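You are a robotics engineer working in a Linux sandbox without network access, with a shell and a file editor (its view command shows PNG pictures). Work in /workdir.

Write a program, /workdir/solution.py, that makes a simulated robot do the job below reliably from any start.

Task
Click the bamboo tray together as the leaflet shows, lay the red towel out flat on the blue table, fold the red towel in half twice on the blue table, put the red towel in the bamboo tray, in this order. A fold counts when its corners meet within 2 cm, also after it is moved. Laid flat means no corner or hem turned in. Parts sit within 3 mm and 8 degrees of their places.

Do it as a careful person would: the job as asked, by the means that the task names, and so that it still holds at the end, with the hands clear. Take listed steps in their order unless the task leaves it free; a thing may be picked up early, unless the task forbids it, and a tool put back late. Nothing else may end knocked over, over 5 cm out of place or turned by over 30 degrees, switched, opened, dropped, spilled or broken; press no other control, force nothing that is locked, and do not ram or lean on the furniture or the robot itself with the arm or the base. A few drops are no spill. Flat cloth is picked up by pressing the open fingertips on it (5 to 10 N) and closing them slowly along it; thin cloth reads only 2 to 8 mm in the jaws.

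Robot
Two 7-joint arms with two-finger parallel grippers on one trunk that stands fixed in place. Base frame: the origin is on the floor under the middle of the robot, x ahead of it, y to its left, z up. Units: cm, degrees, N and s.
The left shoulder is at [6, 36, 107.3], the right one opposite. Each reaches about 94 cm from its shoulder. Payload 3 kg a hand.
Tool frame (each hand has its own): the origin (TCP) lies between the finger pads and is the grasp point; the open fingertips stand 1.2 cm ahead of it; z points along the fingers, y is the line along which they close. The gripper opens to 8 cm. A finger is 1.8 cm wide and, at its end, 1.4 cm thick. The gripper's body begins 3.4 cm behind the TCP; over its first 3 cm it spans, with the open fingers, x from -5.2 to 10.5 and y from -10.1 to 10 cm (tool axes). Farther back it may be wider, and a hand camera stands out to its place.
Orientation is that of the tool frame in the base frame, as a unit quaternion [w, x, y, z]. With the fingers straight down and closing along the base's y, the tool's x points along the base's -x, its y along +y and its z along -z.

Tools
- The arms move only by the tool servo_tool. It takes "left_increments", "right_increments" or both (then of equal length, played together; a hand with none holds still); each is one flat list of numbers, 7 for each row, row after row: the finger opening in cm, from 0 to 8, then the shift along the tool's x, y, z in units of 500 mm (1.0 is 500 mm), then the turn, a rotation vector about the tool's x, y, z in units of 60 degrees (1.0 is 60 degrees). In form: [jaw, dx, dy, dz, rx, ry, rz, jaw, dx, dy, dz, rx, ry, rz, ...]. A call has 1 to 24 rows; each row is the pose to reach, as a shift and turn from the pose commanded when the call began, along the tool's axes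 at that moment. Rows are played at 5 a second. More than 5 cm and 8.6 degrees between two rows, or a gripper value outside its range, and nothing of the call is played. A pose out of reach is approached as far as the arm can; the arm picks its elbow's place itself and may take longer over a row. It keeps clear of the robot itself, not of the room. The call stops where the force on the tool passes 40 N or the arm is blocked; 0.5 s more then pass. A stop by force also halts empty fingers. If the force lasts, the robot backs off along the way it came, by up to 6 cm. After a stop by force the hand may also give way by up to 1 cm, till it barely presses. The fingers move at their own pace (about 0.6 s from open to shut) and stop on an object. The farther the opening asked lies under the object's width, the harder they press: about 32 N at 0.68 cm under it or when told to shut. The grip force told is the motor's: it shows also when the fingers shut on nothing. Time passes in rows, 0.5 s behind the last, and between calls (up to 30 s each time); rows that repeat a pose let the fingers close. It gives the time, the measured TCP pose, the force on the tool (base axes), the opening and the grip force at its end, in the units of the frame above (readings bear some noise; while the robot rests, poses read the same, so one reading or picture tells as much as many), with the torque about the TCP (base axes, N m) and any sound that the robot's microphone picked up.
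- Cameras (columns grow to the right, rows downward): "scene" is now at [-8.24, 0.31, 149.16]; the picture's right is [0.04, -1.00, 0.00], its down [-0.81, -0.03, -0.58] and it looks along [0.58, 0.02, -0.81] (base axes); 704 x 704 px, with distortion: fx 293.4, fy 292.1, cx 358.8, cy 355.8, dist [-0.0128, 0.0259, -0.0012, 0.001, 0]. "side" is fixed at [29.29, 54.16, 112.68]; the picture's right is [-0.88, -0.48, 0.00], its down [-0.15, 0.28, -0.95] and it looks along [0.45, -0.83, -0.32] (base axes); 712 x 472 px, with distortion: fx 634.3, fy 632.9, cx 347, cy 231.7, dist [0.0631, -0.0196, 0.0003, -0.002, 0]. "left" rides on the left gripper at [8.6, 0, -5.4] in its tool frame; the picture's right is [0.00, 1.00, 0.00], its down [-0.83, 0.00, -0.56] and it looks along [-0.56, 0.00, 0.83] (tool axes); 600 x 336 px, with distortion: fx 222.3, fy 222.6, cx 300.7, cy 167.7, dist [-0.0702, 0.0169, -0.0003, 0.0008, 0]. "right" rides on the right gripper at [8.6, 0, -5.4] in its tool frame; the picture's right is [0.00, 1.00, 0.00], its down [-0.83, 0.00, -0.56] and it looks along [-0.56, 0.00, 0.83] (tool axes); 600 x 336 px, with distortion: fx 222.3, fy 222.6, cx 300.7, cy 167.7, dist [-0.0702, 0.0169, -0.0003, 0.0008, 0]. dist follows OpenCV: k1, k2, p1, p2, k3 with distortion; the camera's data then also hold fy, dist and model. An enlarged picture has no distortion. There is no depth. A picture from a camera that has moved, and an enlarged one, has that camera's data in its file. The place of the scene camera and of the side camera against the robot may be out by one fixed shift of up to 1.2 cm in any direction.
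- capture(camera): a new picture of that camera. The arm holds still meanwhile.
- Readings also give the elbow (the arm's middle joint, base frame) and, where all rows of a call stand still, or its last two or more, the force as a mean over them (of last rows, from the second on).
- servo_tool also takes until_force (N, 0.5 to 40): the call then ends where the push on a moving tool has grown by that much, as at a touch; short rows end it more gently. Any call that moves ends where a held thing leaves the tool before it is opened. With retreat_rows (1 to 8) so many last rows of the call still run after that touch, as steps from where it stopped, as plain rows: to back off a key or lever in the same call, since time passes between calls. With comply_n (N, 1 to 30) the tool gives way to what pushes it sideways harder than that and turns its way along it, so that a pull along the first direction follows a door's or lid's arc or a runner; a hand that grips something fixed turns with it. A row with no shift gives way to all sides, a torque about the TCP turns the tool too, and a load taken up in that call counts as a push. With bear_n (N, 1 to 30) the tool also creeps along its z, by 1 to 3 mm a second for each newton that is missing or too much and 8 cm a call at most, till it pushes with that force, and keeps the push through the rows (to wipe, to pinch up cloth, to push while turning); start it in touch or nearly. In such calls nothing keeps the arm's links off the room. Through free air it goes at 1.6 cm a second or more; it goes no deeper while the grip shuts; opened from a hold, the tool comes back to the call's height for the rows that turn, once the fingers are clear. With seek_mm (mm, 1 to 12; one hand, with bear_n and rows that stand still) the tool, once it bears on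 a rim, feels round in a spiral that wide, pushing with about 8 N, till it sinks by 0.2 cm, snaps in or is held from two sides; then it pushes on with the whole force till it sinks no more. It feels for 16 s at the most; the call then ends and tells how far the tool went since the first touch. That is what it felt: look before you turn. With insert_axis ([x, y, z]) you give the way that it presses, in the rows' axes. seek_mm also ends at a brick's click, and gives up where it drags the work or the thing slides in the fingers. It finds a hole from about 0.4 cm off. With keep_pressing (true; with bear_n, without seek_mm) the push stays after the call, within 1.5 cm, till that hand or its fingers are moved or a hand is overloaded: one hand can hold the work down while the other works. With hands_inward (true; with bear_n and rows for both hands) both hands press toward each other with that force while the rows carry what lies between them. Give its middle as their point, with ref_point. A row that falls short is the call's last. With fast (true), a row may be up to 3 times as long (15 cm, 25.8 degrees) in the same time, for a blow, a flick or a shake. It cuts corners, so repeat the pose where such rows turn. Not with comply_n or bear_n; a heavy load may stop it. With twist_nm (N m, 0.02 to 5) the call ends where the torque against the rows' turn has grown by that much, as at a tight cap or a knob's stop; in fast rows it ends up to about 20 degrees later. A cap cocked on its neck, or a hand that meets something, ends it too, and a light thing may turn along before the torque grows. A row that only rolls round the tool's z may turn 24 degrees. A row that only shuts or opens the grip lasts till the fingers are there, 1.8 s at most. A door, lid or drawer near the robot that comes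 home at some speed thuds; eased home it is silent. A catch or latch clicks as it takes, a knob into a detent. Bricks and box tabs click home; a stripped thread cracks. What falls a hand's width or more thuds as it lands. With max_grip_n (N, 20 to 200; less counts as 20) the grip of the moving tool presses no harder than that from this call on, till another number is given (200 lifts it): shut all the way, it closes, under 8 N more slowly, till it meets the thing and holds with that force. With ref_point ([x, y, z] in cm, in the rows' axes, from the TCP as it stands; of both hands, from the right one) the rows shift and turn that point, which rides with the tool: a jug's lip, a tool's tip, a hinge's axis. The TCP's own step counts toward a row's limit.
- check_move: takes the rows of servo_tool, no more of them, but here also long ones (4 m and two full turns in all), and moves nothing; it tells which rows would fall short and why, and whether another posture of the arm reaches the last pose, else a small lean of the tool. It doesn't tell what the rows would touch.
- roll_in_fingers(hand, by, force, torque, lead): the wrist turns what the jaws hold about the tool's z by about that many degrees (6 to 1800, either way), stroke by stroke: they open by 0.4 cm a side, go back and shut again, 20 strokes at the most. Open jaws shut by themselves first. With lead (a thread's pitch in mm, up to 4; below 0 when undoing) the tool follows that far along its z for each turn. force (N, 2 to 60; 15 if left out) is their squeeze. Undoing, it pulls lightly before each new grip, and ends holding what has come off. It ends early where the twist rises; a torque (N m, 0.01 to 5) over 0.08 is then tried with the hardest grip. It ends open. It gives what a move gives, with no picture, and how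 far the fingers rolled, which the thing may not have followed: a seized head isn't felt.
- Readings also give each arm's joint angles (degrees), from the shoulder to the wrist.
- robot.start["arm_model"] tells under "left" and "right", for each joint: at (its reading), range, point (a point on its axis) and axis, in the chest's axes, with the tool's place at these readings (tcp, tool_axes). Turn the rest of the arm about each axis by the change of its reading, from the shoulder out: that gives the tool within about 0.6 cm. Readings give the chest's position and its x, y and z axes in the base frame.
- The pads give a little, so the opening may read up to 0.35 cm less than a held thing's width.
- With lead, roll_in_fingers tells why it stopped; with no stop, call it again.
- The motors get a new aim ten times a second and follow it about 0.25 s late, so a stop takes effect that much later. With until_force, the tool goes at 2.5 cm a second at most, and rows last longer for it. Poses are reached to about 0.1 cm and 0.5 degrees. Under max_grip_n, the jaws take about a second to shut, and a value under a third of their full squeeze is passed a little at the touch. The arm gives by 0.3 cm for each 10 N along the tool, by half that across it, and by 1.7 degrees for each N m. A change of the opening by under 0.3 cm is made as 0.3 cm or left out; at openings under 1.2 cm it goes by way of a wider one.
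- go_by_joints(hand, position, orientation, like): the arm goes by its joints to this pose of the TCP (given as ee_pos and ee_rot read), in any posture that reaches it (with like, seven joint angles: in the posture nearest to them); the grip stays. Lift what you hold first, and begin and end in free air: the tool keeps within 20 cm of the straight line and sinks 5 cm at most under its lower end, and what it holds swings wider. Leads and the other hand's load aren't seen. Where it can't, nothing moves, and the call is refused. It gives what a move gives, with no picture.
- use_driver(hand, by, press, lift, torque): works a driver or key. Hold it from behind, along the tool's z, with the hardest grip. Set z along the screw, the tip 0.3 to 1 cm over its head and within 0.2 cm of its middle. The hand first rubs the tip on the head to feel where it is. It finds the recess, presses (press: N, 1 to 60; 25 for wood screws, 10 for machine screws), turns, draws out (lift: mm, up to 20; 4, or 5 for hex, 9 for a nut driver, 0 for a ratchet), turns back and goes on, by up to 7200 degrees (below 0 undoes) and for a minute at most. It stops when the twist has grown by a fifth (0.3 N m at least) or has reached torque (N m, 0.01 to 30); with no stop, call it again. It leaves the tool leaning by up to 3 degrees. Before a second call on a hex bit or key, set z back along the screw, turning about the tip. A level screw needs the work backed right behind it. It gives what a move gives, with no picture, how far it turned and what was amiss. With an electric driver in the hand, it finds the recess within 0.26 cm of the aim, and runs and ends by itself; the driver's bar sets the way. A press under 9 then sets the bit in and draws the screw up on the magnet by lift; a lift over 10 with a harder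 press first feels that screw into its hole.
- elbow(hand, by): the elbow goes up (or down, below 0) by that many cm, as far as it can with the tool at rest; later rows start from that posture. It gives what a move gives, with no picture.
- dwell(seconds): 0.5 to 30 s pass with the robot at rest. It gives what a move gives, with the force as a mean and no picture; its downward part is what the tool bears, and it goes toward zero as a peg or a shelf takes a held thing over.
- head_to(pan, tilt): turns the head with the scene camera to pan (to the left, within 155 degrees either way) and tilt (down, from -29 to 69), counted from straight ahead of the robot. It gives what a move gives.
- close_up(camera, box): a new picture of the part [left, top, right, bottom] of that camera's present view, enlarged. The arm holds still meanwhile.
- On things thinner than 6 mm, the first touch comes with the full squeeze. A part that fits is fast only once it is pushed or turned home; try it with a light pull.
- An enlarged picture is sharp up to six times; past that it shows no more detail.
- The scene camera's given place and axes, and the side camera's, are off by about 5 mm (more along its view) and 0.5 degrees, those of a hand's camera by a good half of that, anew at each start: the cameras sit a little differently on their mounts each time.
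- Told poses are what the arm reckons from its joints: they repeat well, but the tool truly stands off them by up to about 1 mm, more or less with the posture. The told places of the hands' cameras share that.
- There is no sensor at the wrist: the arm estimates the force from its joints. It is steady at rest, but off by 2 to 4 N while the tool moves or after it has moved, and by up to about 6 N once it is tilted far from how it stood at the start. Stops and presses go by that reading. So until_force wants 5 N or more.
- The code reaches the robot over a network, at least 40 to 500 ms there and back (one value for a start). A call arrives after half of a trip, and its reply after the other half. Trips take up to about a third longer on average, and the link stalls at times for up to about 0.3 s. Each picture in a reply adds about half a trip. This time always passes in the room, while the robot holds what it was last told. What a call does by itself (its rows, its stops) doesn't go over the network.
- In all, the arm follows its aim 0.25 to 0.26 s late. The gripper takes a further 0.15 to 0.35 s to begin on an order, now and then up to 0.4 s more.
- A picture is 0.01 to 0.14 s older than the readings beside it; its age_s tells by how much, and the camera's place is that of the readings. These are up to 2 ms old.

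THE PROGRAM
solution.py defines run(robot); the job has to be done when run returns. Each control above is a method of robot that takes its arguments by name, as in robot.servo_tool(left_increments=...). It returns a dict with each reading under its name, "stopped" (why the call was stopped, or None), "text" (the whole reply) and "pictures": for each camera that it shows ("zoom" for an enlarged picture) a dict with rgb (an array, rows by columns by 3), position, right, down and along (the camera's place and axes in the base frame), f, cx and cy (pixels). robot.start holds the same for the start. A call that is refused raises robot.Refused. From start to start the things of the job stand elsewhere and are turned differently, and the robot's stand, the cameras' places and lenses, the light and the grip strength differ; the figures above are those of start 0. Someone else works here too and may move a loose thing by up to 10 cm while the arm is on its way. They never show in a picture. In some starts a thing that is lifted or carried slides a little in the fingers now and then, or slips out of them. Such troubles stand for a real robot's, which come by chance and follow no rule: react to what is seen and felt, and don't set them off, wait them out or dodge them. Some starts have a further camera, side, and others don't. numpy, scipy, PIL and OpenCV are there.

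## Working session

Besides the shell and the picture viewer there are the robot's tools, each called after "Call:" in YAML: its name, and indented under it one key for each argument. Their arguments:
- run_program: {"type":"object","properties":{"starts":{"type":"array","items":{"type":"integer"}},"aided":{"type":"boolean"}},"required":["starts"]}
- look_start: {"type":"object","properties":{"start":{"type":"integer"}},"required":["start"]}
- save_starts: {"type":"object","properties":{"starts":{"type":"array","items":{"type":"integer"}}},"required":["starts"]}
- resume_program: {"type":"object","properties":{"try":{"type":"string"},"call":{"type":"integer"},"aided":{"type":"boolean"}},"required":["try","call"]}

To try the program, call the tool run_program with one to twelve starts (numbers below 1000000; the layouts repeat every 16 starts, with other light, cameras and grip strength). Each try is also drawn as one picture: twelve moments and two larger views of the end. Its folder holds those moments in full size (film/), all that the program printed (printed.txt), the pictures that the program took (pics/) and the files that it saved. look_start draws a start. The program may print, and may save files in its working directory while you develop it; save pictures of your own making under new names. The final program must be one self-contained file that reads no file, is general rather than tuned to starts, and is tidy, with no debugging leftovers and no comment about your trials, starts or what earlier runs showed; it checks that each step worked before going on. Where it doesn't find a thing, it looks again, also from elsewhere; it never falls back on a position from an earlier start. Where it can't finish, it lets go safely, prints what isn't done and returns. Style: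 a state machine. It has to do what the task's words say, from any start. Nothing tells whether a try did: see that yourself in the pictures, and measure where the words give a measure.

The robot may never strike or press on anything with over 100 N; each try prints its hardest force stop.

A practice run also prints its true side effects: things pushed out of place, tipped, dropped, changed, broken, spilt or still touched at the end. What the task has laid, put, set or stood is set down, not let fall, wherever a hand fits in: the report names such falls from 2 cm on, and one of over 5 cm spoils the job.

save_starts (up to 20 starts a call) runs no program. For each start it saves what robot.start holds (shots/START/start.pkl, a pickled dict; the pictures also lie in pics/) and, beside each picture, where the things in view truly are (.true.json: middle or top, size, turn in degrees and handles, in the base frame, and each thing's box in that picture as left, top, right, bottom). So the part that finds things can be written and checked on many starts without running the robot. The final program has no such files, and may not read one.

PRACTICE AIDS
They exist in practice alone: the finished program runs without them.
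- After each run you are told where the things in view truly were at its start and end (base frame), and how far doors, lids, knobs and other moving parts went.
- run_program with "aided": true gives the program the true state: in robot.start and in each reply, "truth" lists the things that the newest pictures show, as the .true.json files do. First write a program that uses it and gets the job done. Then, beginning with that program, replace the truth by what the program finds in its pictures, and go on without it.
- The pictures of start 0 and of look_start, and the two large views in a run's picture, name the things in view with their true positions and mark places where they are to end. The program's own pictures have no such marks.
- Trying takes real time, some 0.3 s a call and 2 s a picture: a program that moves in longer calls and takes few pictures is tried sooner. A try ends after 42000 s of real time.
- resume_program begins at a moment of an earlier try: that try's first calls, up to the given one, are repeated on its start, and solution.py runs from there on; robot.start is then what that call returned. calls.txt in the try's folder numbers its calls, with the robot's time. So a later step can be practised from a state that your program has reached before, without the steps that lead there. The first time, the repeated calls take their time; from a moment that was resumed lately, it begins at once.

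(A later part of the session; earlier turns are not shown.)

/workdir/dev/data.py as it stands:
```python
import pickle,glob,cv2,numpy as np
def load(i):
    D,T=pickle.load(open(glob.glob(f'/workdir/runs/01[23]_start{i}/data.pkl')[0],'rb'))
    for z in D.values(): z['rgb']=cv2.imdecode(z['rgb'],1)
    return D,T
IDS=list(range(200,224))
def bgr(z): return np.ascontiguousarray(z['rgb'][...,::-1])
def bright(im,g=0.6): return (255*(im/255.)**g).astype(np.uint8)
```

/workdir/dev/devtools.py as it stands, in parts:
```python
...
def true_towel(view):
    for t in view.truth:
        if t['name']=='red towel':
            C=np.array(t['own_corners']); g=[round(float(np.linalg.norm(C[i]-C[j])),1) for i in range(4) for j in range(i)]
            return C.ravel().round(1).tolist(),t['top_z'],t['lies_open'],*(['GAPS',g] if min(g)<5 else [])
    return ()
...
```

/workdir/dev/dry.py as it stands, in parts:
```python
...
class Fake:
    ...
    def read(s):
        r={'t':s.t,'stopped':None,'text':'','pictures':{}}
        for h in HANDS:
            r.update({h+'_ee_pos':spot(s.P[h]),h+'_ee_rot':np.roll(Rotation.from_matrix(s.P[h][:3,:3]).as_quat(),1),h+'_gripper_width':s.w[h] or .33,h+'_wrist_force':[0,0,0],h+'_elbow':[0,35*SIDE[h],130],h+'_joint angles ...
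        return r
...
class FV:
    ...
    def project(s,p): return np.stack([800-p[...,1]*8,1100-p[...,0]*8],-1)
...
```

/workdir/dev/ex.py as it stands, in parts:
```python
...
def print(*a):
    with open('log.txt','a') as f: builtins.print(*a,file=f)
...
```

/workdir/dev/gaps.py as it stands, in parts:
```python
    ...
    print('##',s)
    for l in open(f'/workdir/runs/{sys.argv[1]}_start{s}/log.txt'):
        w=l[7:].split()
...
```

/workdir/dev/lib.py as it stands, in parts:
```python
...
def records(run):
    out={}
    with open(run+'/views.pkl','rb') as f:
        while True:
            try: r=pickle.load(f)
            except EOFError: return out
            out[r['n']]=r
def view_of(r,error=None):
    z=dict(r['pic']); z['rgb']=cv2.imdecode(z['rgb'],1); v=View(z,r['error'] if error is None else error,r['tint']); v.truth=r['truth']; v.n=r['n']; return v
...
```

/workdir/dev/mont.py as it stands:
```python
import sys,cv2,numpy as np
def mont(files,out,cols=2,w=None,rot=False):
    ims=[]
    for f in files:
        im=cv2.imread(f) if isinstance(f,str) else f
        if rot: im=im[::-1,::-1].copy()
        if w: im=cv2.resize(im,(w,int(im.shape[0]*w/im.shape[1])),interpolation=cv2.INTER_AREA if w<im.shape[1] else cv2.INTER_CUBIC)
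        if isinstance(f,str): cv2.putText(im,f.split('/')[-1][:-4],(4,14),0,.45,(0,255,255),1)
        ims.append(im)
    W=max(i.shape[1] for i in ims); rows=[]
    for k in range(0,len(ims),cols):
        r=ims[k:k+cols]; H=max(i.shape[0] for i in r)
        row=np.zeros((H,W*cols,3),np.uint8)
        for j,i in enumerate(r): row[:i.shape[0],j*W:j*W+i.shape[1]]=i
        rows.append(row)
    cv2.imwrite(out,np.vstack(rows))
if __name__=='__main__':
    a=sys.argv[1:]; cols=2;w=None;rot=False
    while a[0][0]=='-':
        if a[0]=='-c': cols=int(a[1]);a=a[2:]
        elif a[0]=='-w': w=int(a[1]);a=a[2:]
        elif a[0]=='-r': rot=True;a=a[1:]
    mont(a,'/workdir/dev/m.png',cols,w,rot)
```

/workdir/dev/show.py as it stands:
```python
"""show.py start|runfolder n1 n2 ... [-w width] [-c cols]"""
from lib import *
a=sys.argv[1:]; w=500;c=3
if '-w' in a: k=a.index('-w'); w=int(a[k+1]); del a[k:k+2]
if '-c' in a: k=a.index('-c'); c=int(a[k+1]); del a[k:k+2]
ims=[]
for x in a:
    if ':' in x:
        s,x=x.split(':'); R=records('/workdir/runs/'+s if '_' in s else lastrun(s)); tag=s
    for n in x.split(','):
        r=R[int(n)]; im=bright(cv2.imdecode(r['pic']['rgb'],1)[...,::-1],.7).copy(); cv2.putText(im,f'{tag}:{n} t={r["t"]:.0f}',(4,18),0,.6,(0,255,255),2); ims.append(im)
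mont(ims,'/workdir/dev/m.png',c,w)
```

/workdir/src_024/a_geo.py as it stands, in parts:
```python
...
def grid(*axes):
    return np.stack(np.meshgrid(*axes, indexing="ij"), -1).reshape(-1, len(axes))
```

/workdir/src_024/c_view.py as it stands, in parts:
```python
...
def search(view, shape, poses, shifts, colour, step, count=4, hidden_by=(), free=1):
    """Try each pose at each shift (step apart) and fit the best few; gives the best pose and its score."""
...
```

```bash
cd /workdir && python3 - <<'E'
s=open('dev/sumc.py').read()
s=s.replace("""print('side',re.search(r'side (\\d)',l)[1],end=' ')""","""m=re.search(r'Hold\\(\\[\\s*(\\S+)\\s+(\\S+).*?way (\\S+) span (\\S+) \\((\\d+)',l); print('%s(%.0f,%.0f w%s s%s)'%('X' if m[5]=='90' else 'O',float(m[1]),float(m[2]),m[3],m[4][:2]),end=' ')""")
open('dev/sumc.py','w').write(s)
E
python3 dev/sumc.py 027 | cut -c1-330 | tail -n +10
```

```text
 257.1 slips 0 troubles 0
  <34:1.03 50 35 49 35> 
  FOLD p0.17/0.0 p0.8 <36:0.97 47 35 47 35> SMOOTH <37:0.98 47 35 47 35> SMOOTH <38:1.01 49 35 49 35> DRAG <39:1.02 49 36 49 35> 
  FOLD p0.0/0.23 p0.25 <42:0.51 24 36 24 35> g1.1 DRAW_TO_EDGE <43:0.50 24 35 25 33> g1.2 FOLD_AGAIN c0.3/0.3 <47:0.27 24 18 25 18> g1.2 DRAW_TO_EDGE <48:0.25 23 16 25 17> g1.2 STOW <52:0.25 23 18 26 17> g1.2 STOW c0.57/0.5 TROUBLE the hands do not get through with the towel 
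  RECOVER CLEAR_TABLE <58:0.15 24 11 22 10> g1.6 
  SPREAD O(45,7 w86 s18) p0.62/0.85 span 19.7 TROUBLE the left arm finds no posture: it found no way there; nothing  
  RECOVER CLEAR_TABLE <64:0.17 11 23 11 21> g1.2 
  SPREAD X(49,31 w-11 s22) TROUBLE what the hand held has slipped out of it 
  RECOVER TROUBLE the left arm finds no posture: it found no way there; nothing  
  RECOVER CAPPED END 3937
##### 260 L4 9 4.50 asm 0
 255.4 slips 0 troubles 0
  <34:0.23 20 20 17 16> 
  SPREAD O(52,21 w86 s17) p0.38/0.82 span 32.4 <39:0.70 39 35 30 33> 
  SPREAD X(58,10 w13 s27) p0.3/0.28 span 25.1 <43:0.86 42 35 43 33> 
  SPREAD X(53,1 w-3 s28) p0.33/0.3 span 24.9 <47:0.91 43 35 44 32> 
  SPREAD X(51,-2 w-2 s28) p0.25/0.25 span 25.0 <51:0.70 40 29 41 33> 
  SPREAD X(55,3 w1 s22) p0.62/0.47 span 22.0 <55:0.74 41 30 41 26> 
  SPREAD X(51,1 w-0 s23) p0.3/0.15 TROUBLE the towel has slipped out of the fingers 
  RECOVER CLEAR_TABLE <58:0.23 12 23 22 21> g3.3 
  SPREAD O(62,15 w76 s17) p0.33/0.33 span 31.1 <63:0.60 26 24 47 34> 
  SPREAD O(42,12 w119 s15) p1.2/0.3 span 16.3 TROUBLE the hands do not get through with the towel 
  RECOVER CLEAR_TABLE <67:0.36 24 17 39 23> 
  SPREAD O(57,18 w23 s17) p0.4/0.53 gave [0.35, 0.0] TROUBLE the towel has slipped out of the fingers 
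  RECOVER CAPPED END 4293
##### 261 L5 -2 4.50 asm 0
 436.1 slips 1 troubles 2
  <46:0.99 49 35 46 32> DRAG <47:0.99 49 35 47 32> DRAG <48:1.02 49 36 49 34> 
  FOLD p0.34/0.29 <51:0.52 24 36 24 35> g1.2 DRAW_TO_EDGE <52:0.50 24 36 25 33> g1.3 FOLD_AGAIN c0.36/0.31 <56:0.27 24 19 25 18> g1.6 DRAW_TO_EDGE <57:0.25 25 19 25 16> g1.5 STOW <61:0.25 25 19 25 16> g1.5 STOW c0.59/0.55 CHECK_STOWED <65:0.26 24 19 25 17> g1.9 FINAL  [1.9, 1.8, 0.3, 1.4, 0.6, 0.6] END 2780
##### 262 L6 -2 4.50 asm 0
 329.5 slips 2 troubles 2
  <42:0.23 20 21 17 16> 
  SPREAD O(57,15 w86 s17) p0.43/0.29 span 30.7 <47:0.71 36 35 31 34> 
  SPREAD O(46,23 w99 s31) p0.84/0.34 span 33.2 <51:0.73 34 38 30 38> 
  SPREAD O(43,24 w93 s29) p0.36/0.43 span 29.6 <55:0.96 49 35 43 34> 
  SPREAD O(61,-3 w7 s30) p0.22/0.77 span 31.1 <59:0.99 49 35 49 34> SMOOTH <60:1.00 48 35 49 35> SMOOTH <61:1.01 49 35 49 34> 
  FOLD p0.29/0.24 <64:0.52 24 36 25 35> g1.4 DRAW_TO_EDGE <65:0.50 24 36 25 34> g1.3 FOLD_AGAIN c0.34/0.34 <69:0.28 24 19 25 19> g2.0 DRAW_TO_EDGE <70:0.27 25 18 25 17> g2.1 STOW <74:0.27 25 18 25 17> g2.1 STOW c0.5/0.55 CHECK_STOWED <78:0.29 25 20 25 20> g2.9 FINAL  [1.2, 2.4, 2.1, 1.0, 1.1, 2.9] END 4134
##### 263 L7 9 4.50 asm 0
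 323.7 slips 0 troubles 0
  <38:0.24 19 20 17 16> 
  SPREAD O(52,15 w86 s17) p0.53/0.53 gave [0.0, 0.27] TROUBLE the towel has slipped out of the fingers 
  RECOVER CLEAR_TABLE <42:0.21 15 18 22 15> g3.2 
  SPREAD O(55,10 w24 s17) p0.0/0.0 p0.0/0.46 p0.46 gave [0.0, 0.23] TROUBLE the towel has slipped out of the fingers 
  RECOVER CLEAR_TABLE <46:0.20 14 18 23 13> g3.0 
  SPREAD O(65,-2 w1 s17) TROUBLE a hand was stopped on its way: stopped in row 12 (left hand):  
  RECOVER CLEAR_TABLE <49:0.20 14 18 23 13> g3.0 
  SPREAD O(55,10 w40 s17) p0.0/0.0 p0.0/0.34 p0.0 TROUBLE the towel does not come up in the fingers 
  RECOVER CLEAR_TABLE <52:0.20 14 18 24 12> g2.6 
  SPREAD O(65,-1 w5 s17) TROUBLE a hand was stopped on its way: stopped in row 12 (left hand):  
  RECOVER CLEAR_TABLE <55:0.20 14 18 24 12> g2.6 
  SPREAD O(65,-1 w5 s17) TROUBLE a hand was stopped on its way: stopped in row 12 (left hand):  
  RECOVER CLEAR_TABLE <58:0.20 14 18 24 12> g2.6 
  SPREAD O(65,-1 w4 s17) TROUBLE a hand was stopped on its way: stopped in row 12 (left hand):  
  RECOVER CLEAR_TABLE <61:0.20 14 18 24 12> g2.6 
  SPREAD O(65,-1 w4 s17) TROUBLE a hand was stopped on its way: stopped in row 12 (left hand):  
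  RECOVER CLEAR_TABLE <64:0.20 14 18 24 12> g2.6 
  SPREAD O(65,-1 w5 s17) TROUBLE a hand was stopped on its way: stopped in row 12 (left hand):  
  RECOVER CLEAR_TABLE END 2607
##### 264 L8 9 4.50 asm 0
 280.1 slips 0 troubles 0
  <36:0.98 50 29 49 35> 
  SPREAD X(55,33 w14 s28) p0.28/0.28 span 25.3 <40:0.96 49 35 44 33> 
  SPREAD X(55,-6 w10 s28) p0.72/0.16 TROUBLE the towel has slipped out of the fingers 
  RECOVER CLEAR_TABLE <43:0.24 15 24 18 17> g6.8 
  SPREAD X(64,17 w27 s22) p0.0/0.0 p0.0/0.82 p0.0 TROUBLE the towel does not come up in the fingers 
  RECOVER CLEAR_TABLE <46:0.24 15 21 21 16> 
  SPREAD O(52,19 w114 s17) p0.22/0.38 span 36.4 span 44.2 <51:0.49 38 33 18 23> 
  SPREAD X(50,1 w24 s23) p0.8/0.22 span 21.2 <55:0.63 36 25 39 33> 
  SPREAD X(51,38 w1 s25) p0.64/0.6 span 23.2 <59:0.67 38 25 44 32> 
  SPREAD X(53,38 w5 s25) p0.42/0.44 span 23.1 <63:0.84 41 34 43 32> 
  SPREAD X(56,-4 w4 s27) p0.4/0.34 span 24.6 <67:0.71 42 29 40 31> 
  SPREAD X(57,1 w7 s22) p0.48/1.04 gave [0.0, 0.82] TROUBLE the towel has slipped out of the fingers 
  RECOVER CAPPED END 4618
##### 265 L9 9 4.50 asm 0
 284.3 slips 0 troubles 0
  <41:0.24 20 19 13 21> 
  SPREAD O(57,25 w86 s17) p0.38/0.43 span 31.0 <46:0.71 38 35 29 34> 
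  SPREAD O(46,23 w101 s33) p0.43/0.31 span 34.6 <50:0.76 34 35 33 38> 
  SPREAD O(44,24 w93 s29) p1.32/0.17 span 31.2 <54:0.93 48 33 46 34> 
  SPREAD X(59,-5 w6 s26) p0.83/0.31 span 24.6 <58:0.80 42 33 42 33> 
  SPREAD X(61,5 w1 s26) TROUBLE what the hand held has slipped out of it 
  RECOVER CLEAR_TABLE <60:0.81 43 32 44 33> 
  SPREAD X(60,4 w-0 s25) p0.32/0.27 span 22.9 <64:0.78 42 32 40 34> 
  SPREAD X(57,-1 w5 s25) p0.29/0.43 span 22.8 <68:0.77 39 34 40 34> 
  SPREAD X(56,1 w2 s26) p0.42/0.28 span 26.8 <72:0.75 41 32 40 32> 
  SPREAD X(56,5 w-5 s25) p0.29/0.41 span 24.6 TROUBLE the hands do not get through with the towel 
  RECOVER TROUBLE a hand was stopped on its way: stopped in row 2 (right hand):  
  RECOVER TROUBLE a hand was stopped on its way: stopped in row 3 (right hand):  
  RECOVER CAPPED END 4349
##### 266 L10 9 4.50 asm 0
 460.7 slips 1 troubles 3
  <45:0.24 19 21 16 16> 
  SPREAD O(57,10 w86 s17) p0.42/0.37 span 30.1 <50:0.74 39 34 32 36> 
  SPREAD X(65,10 w16 s27) p0.29/0.0 p0.0 p0.22 span 22.0 <54:0.79 38 33 42 34> 
  SPREAD X(54,3 w-11 s21) p0.47/0.0 p0.0 p0.7 TROUBLE the hands do not get through with the towel 
  RECOVER CLEAR_TABLE <57:0.28 18 25 13 32> 
  SPREAD X(57,13 w-8 s25) p0.61/0.0 p0.14 p0.19 span 31.6 <62:0.59 31 35 24 35> 
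  SPREAD X(65,15 w13 s27) p0.3/0.3 span 23.1 <66:0.85 44 34 41 33> 
  SPREAD X(59,-2 w4 s27) p0.5/0.38 span 22.1 <70:0.85 45 33 43 29> 
  SPREAD X(62,-2 w6 s26) p0.36/0.0 p0.18 span 21.1 CAPPED END 5529
##### 267 L11 9 4.50 asm 0
 258.2 slips 0 troubles 0
  <34:0.24 20 21 17 16> 
  SPREAD O(57,20 w86 s17) p0.46/0.46 span 32.2 <39:0.71 38 35 25 35> 
  SPREAD X(63,11 w24 s27) p0.0/0.3 p0.71 span 27.1 <43:0.84 44 35 38 36> 
  SPREAD X(69,2 w10 s27) p0.26/0.29 span 24.0 <47:0.90 42 34 44 34> 
  SPREAD X(58,-2 w1 s27) p0.25/0.29 span 23.0 TROUBLE the hands do not get through with the towel 
  RECOVER CLEAR_TABLE <51:0.54 34 28 29 29> 
  SPREAD X(59,-5 w17 s22) p0.1/0.38 p0.28 span 26.0 <55:0.79 40 32 39 35> 
  SPREAD X(54,4 w-4 s21) p0.0/0.22 p0.44 span 19.6 TROUBLE the hands do not get through with the towel 
  RECOVER CLEAR_TABLE <59:0.64 31 33 34 34> 
  SPREAD X(61,-8 w8 s26) p0.22/0.24 span 26.3 <63:0.84 43 35 38 36> 
  SPREAD X(62,2 w10 s27) p0.3/0.29 span 24.6 <67:0.81 39 35 39 34> 
  SPREAD CAPPED END 4374
##### 269 L13 -2 4.50 asm 0
 305.0 slips 0 troubles 0
  <36:0.24 19 19 14 21> 
  SPREAD O(57,25 w86 s17) p0.41/0.59 span 31.4 <41:0.73 38 34 30 33> 
  SPREAD X(64,10 w15 s27) TROUBLE the fingers do not get down to the towel 
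  RECOVER CLEAR_TABLE <43:0.73 38 34 31 33> 
  SPREAD O(47,24 w98 s33) p0.0/0.32 p0.0 p0.24 span 32.9 <47:0.74 34 35 29 41> 
  SPREAD O(45,25 w97 s29) p0.0/0.0 p0.22/0.22 span 27.6 <51:0.87 44 35 42 35> 
  SPREAD X(59,-1 w4 s28) p0.43/0.32 span 23.2 <55:0.91 45 33 41 36> 
  SPREAD O(47,18 w98 s40) p0.19/0.0 p0.22 span 36.4 span 41.9 <59:0.97 47 34 49 34> DRAG <60:1.02 49 36 50 35> 
  FOLD p0.35/0.24 <63:0.52 24 36 25 35> g1.3 DRAW_TO_EDGE <64:0.51 25 35 25 34> g1.3 FOLD_AGAIN c0.35/0.35 <68:0.28 24 18 25 18> g1.9 DRAW_TO_EDGE CAPPED END 4542
##### 271 L15 9 3.20 asm 0
 326.5 slips 0 troubles 0
  <36:0.24 19 21 17 16> 
  SPREAD O(57,5 w86 s17) p0.55/0.48 span 31.3 <41:0.72 37 34 32 34> 
  SPREAD X(64,10 w14 s27) p0.27/0.29 span 24.9 <45:0.79 42 35 38 35> 
  SPREAD X(61,4 w3 s28) p0.29/0.32 span 24.7 <49:0.92 40 35 44 35> 
  SPREAD X(57,-1 w-3 s25) p0.38/0.41 TROUBLE the towel has slipped out of the fingers 
  RECOVER CLEAR_TABLE <52:0.26 18 24 15 27> g4.6 
  SPREAD O(56,18 w62 s17) p0.0/0.41 p0.0 p0.0 TROUBLE the towel does not come up in the fingers 
  RECOVER CLEAR_TABLE <55:0.26 17 22 17 28> g4.7 
  SPREAD O(56,18 w65 s17) p0.0/0.8 p0.0 p0.0 TROUBLE the towel does not come up in the fingers 
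  RECOVER CLEAR_TABLE <58:0.26 19 19 16 28> 
  SPREAD O(56,17 w77 s17) p0.21/0.28 span 21.6 <63:0.53 32 23 44 23> 
  SPREAD O(51,4 w143 s18) p0.73/0.29 span 30.2 CAPPED END 4815
```

```bash
cd /workdir/dev && python3 show.py 027_start260:36,37,38,39,40,41,42,43,44,45,46,47,48,49,50,51 -w 480 -c 4; grep -A8 "== spread" ../runs/027_start260/log.txt | grep "peek\|seen" | cut -c1-260 | head -16
```

```text
 281.3    peek 36 [array([52.86, 28.81, 74.34]), array([51.72, 12.17, 74.28])] [51.8, 29.8, 74.0, 51.3, 10.2, 74.1, 70.0, 12.6, 74.5, 70.3, 26.8, 74.1] 79.60 0.26
 293.3    peek 37 [array([ 55.11,  19.19, 123.95]), array([ 52.81, -13.16, 124.03])] [54.7, 14.0, 107.5, 51.8, -13.4, 118.9, 53.6, -8.5, 89.1, 52.5, 23.7, 97.0] 126.40 0.10
 328.0    peek 40 [array([69.48, 12.18, 74.35]), array([46.54,  7.67, 74.32])] [64.8, 24.6, 74.1, 38.0, 42.3, 74.1, 45.5, 5.7, 74.0, 71.5, 11.1, 74.1] 77.10 0.64
 334.3    peek 41 [array([ 66.43,   5.37, 123.62]), array([ 41.72,   0.76, 123.63])] [67.6, 10.5, 78.6, 34.5, 3.3, 80.0, 43.6, 0.7, 121.9, 67.9, 3.8, 122.2] 125.30 0.13
 346.8    peek 42 [array([66.3 , 37.47, 75.32]), array([41.63, 37.55, 75.23])] [69.8, -3.0, 74.1, 36.4, 0.9, 74.1, 42.7, 35.6, 74.1, 68.0, 36.0, 74.2] 76.90 0.81
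 370.1    peek 44 [array([65.19, -0.31, 74.35]), array([41.55,  1.36, 74.3 ])] [67.0, -1.9, 74.1, 39.9, 0.0, 74.1, 42.5, 37.4, 74.4, 71.8, 36.8, 74.4] 76.40 0.81
 376.2    peek 45 [array([ 66.45,   2.07, 123.58]), array([ 41.57,   3.92, 123.72])] [67.8, 0.2, 122.6, 43.1, 3.9, 121.9, 34.8, 6.8, 80.5, 67.9, 5.4, 78.4] 125.80 0.10
 389.0    peek 46 [array([66.16, 37.55, 75.21]), array([41.75, 37.46, 75.28])] [67.8, 36.1, 74.3, 41.9, 35.2, 74.1, 34.2, -4.0, 73.1, 69.1, -4.5, 74.1] 76.70 0.89
 407.5    peek 48 [array([63.53, -2.65, 74.32]), array([39.48, -1.29, 74.3 ])] [68.0, 34.5, 74.4, 39.3, 37.3, 74.6, 37.3, -3.8, 74.1, 65.2, -4.4, 74.1] 76.70 0.85
 413.6    peek 49 [array([ 66.66,   2.28, 123.66]), array([ 41.69,   3.61, 123.69])] [66.4, 8.1, 79.1, 33.6, 6.7, 83.5, 41.3, 3.2, 120.4, 68.4, 0.4, 123.0] 125.90 0.13
 426.3    peek 50 [array([66.21, 37.48, 75.23]), array([41.63, 37.54, 75.2 ])] [69.2, 0.8, 74.1, 39.2, 3.5, 74.1, 40.0, 34.6, 74.2, 67.9, 36.0, 74.1] 78.10 0.67
 451.5    peek 52 [array([66.04,  3.39, 74.32]), array([44.02,  3.67, 74.53])] [68.0, 2.2, 74.1, 42.1, 5.3, 74.1, 41.8, 36.2, 74.2, 72.4, 39.6, 76.2] 78.40 0.65
 457.4    peek 53 [array([ 65.11,   2.64, 123.62]), array([ 43.06,   3.26, 123.59])] [66.6, 1.3, 121.7, 45.4, 2.4, 119.1, 37.7, 2.6, 80.2, 65.1, 6.7, 78.4] 124.60 0.11
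 470.1    peek 54 [array([64.77, 37.48, 75.23]), array([43.3 , 37.55, 75.52])] [63.4, 35.7, 74.2, 42.5, 34.3, 75.9, 35.1, 2.6, 74.1, 66.8, -0.7, 74.1] 77.40 0.71
 494.1    peek 56 [array([62.36,  0.48, 74.34]), array([39.74,  1.13, 74.33])] [66.9, 35.7, 75.3, 40.4, 33.9, 76.3, 35.6, 1.8, 74.4, 64.1, -0.8, 74.1] 77.00 0.73
 542.7    peek 60 [array([64.54, 23.43, 74.25]), array([60.32,  6.64, 74.41])] [66.2, 23.2, 74.1, 56.9, 3.4, 75.3, 60.3, 14.0, 74.6, 58.2, 16.4, 76.3] 80.00 0.24 GAPS [21.9, 10.9, 11.2, 10.7, 13.1, 3.6]
```

View /workdir/dev/m.png

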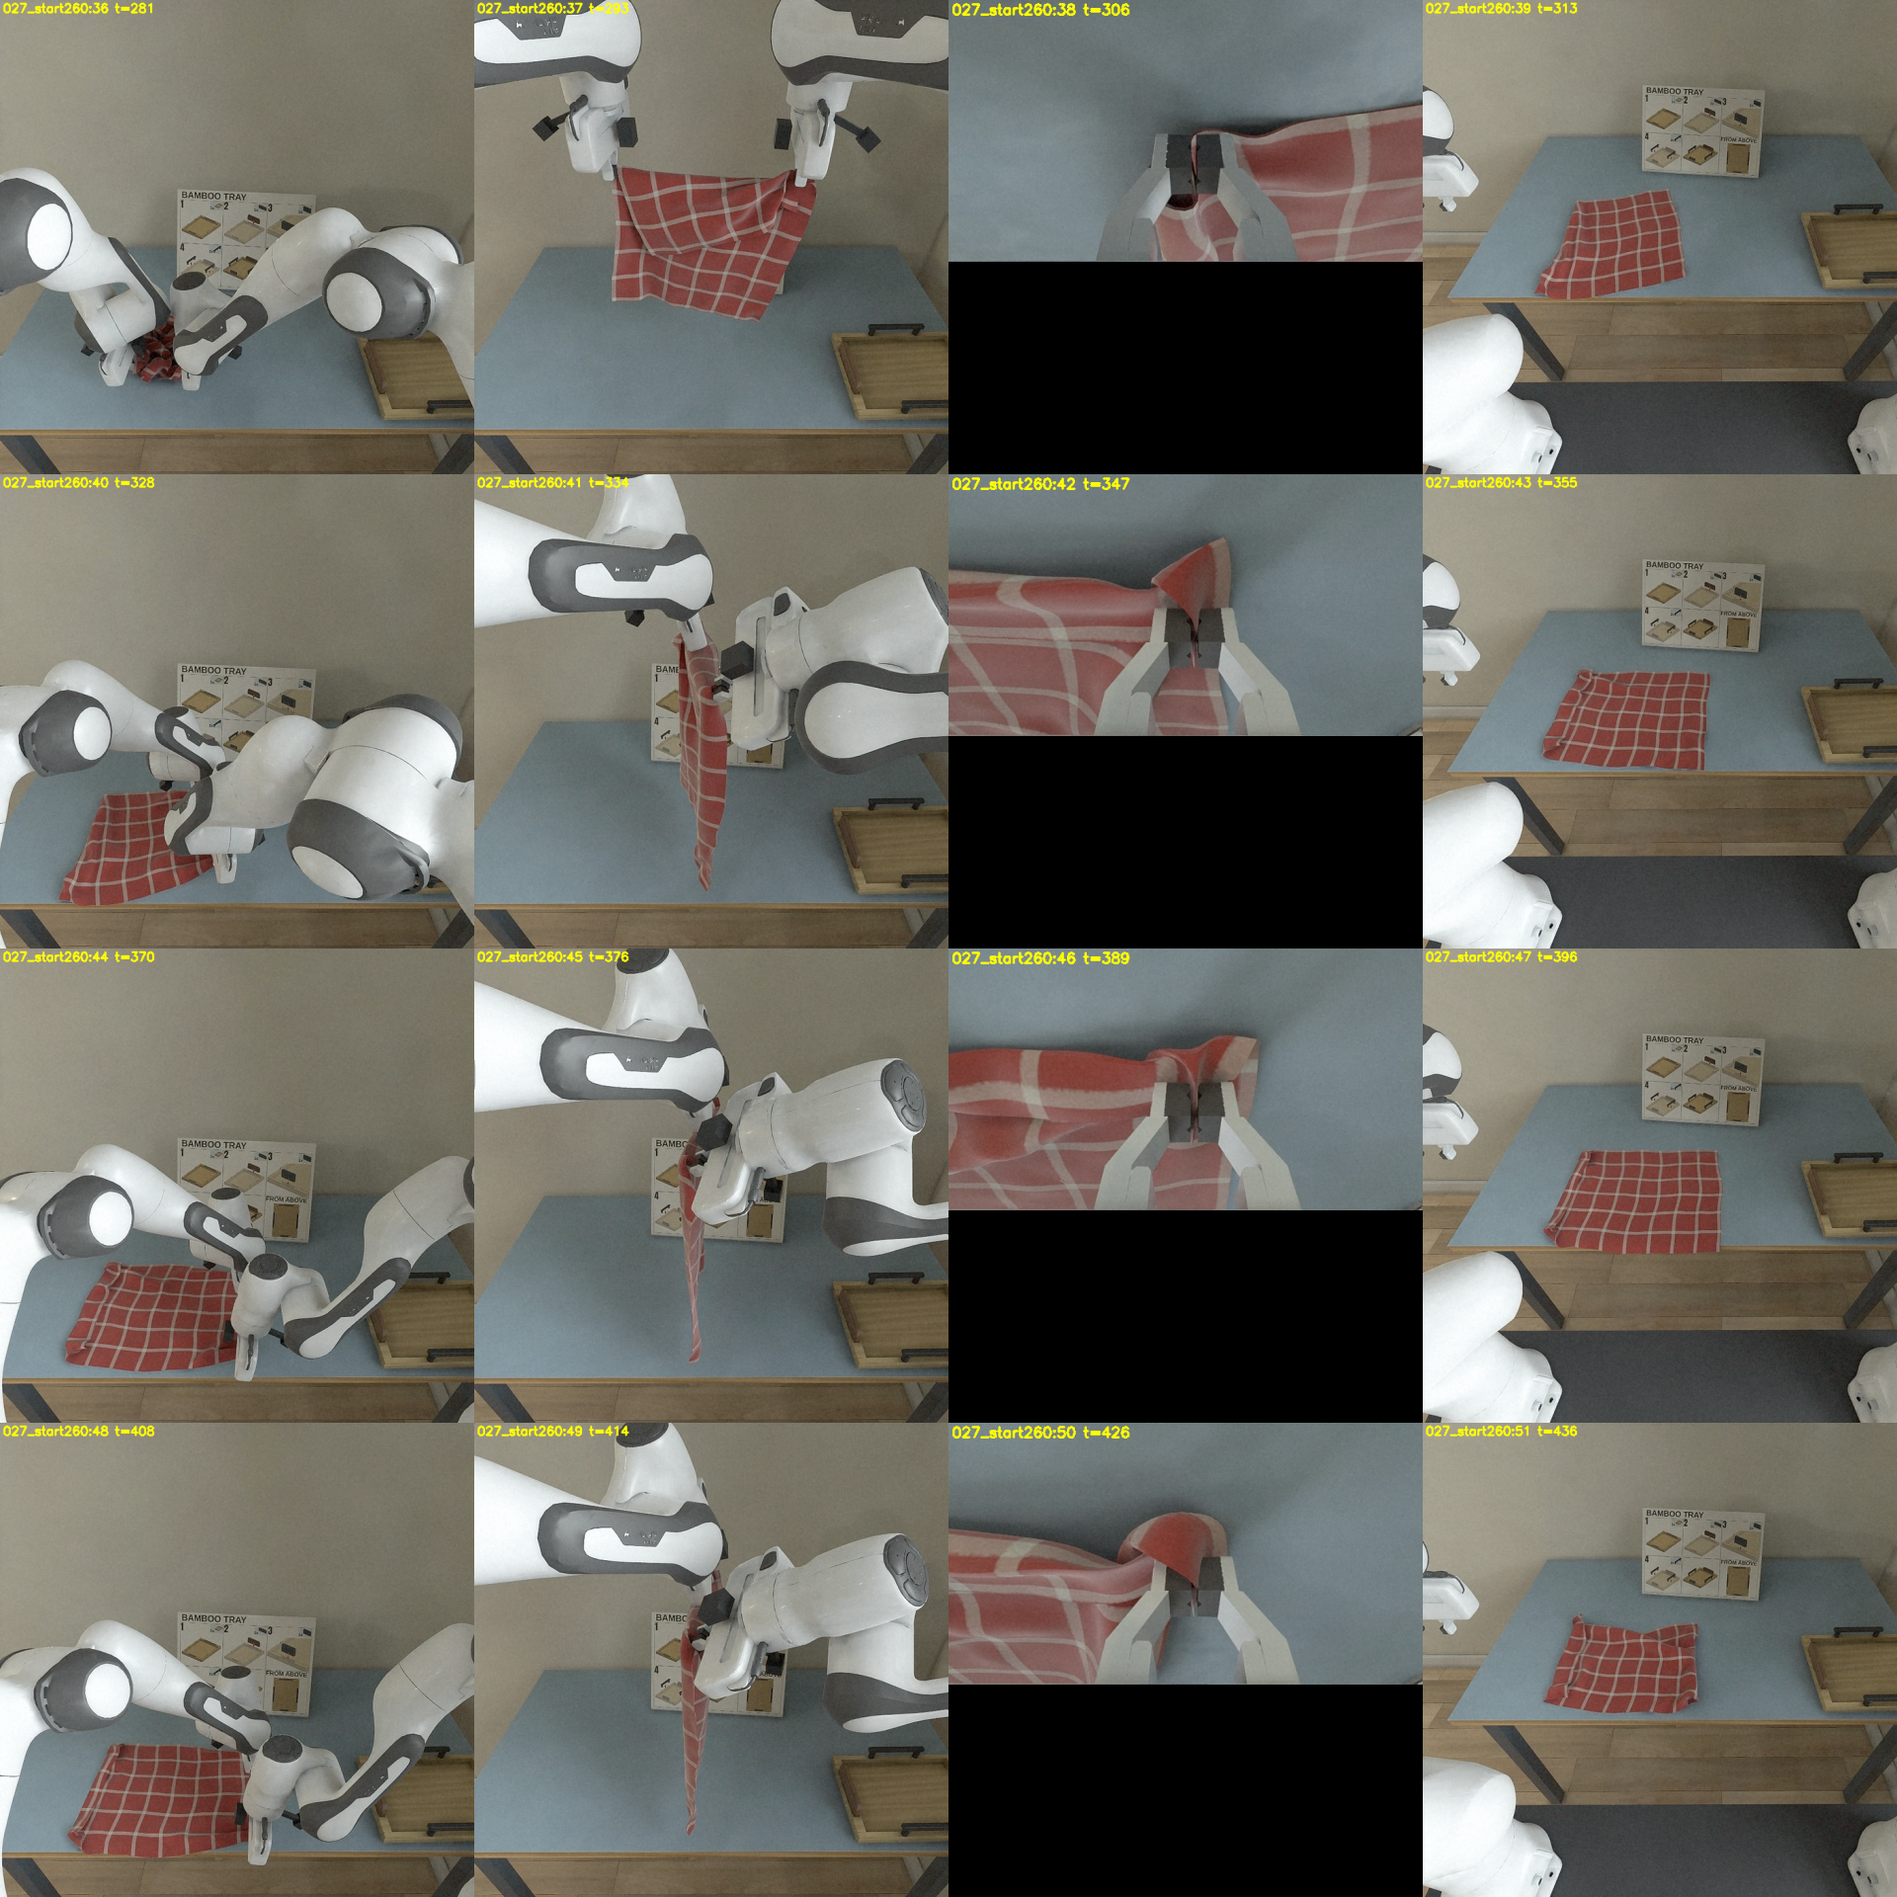

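```bash
cd /workdir/dev && cat > flat.py <<'E'
"""flat.py RUN start:n,n ... : rectified scene views of the towel (x up, y left), hand views as they are"""
from lib import *
a=sys.argv[2:]; w=460;c=4
if '-w' in a: k=a.index('-w'); w=int(a[k+1]); del a[k:k+2]
if '-c' in a: k=a.index('-c'); c=int(a[k+1]); del a[k:k+2]
ims=[]
for x in a:
    s,x=x.split(':'); R=records(f'/workdir/runs/{sys.argv[1]}_start{s}')
    for n in x.split(','):
        r=R[int(n)]; im=bright(cv2.imdecode(r['pic']['rgb'],1)[...,::-1],.7).copy()
        t=[t for t in r['truth'] if t['name']=='red towel']
        if r['camera']=='scene' and t and t[0]['top_z']<90 and abs(r['pose']['left'][1,3]-50)<2:
            v=view_of(r); C=np.array(t[0]['own_corners']); m=(C.max(0)+C.min(0))/2 if np.ptp(C,axis=0).max()>8 else np.array(t[0]['centre'])
            P=grid(m[0]+np.linspace(23,-23,414),m[1]+np.linspace(31,-31,558),[74.2]).reshape(414,558,3)
            im=cv2.remap(im,v.project(P).astype(np.float32),None,cv2.INTER_CUBIC)
            for k,q in enumerate(C): cv2.putText(im,str(k),(int((m[1]+31-q[1])*9)-4,int((m[0]+23-q[0])*9)+4),0,.45,(0,255,0),1)
        elif r['camera']=='scene': im=im[int(im.shape[0]*.2):int(im.shape[0]*.94)]
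        cv2.putText(im,f'{s}:{n}',(4,18),0,.6,(0,255,255),2); ims.append(im)
mont(ims,'/workdir/dev/m.png',c,w)
E
python3 flat.py 027 262:45,47,49,51,53,54,55,57,58,59 264:39,40 265:53,54 269:51,55,57,58,59 271:49
```

```text
(no output)
```

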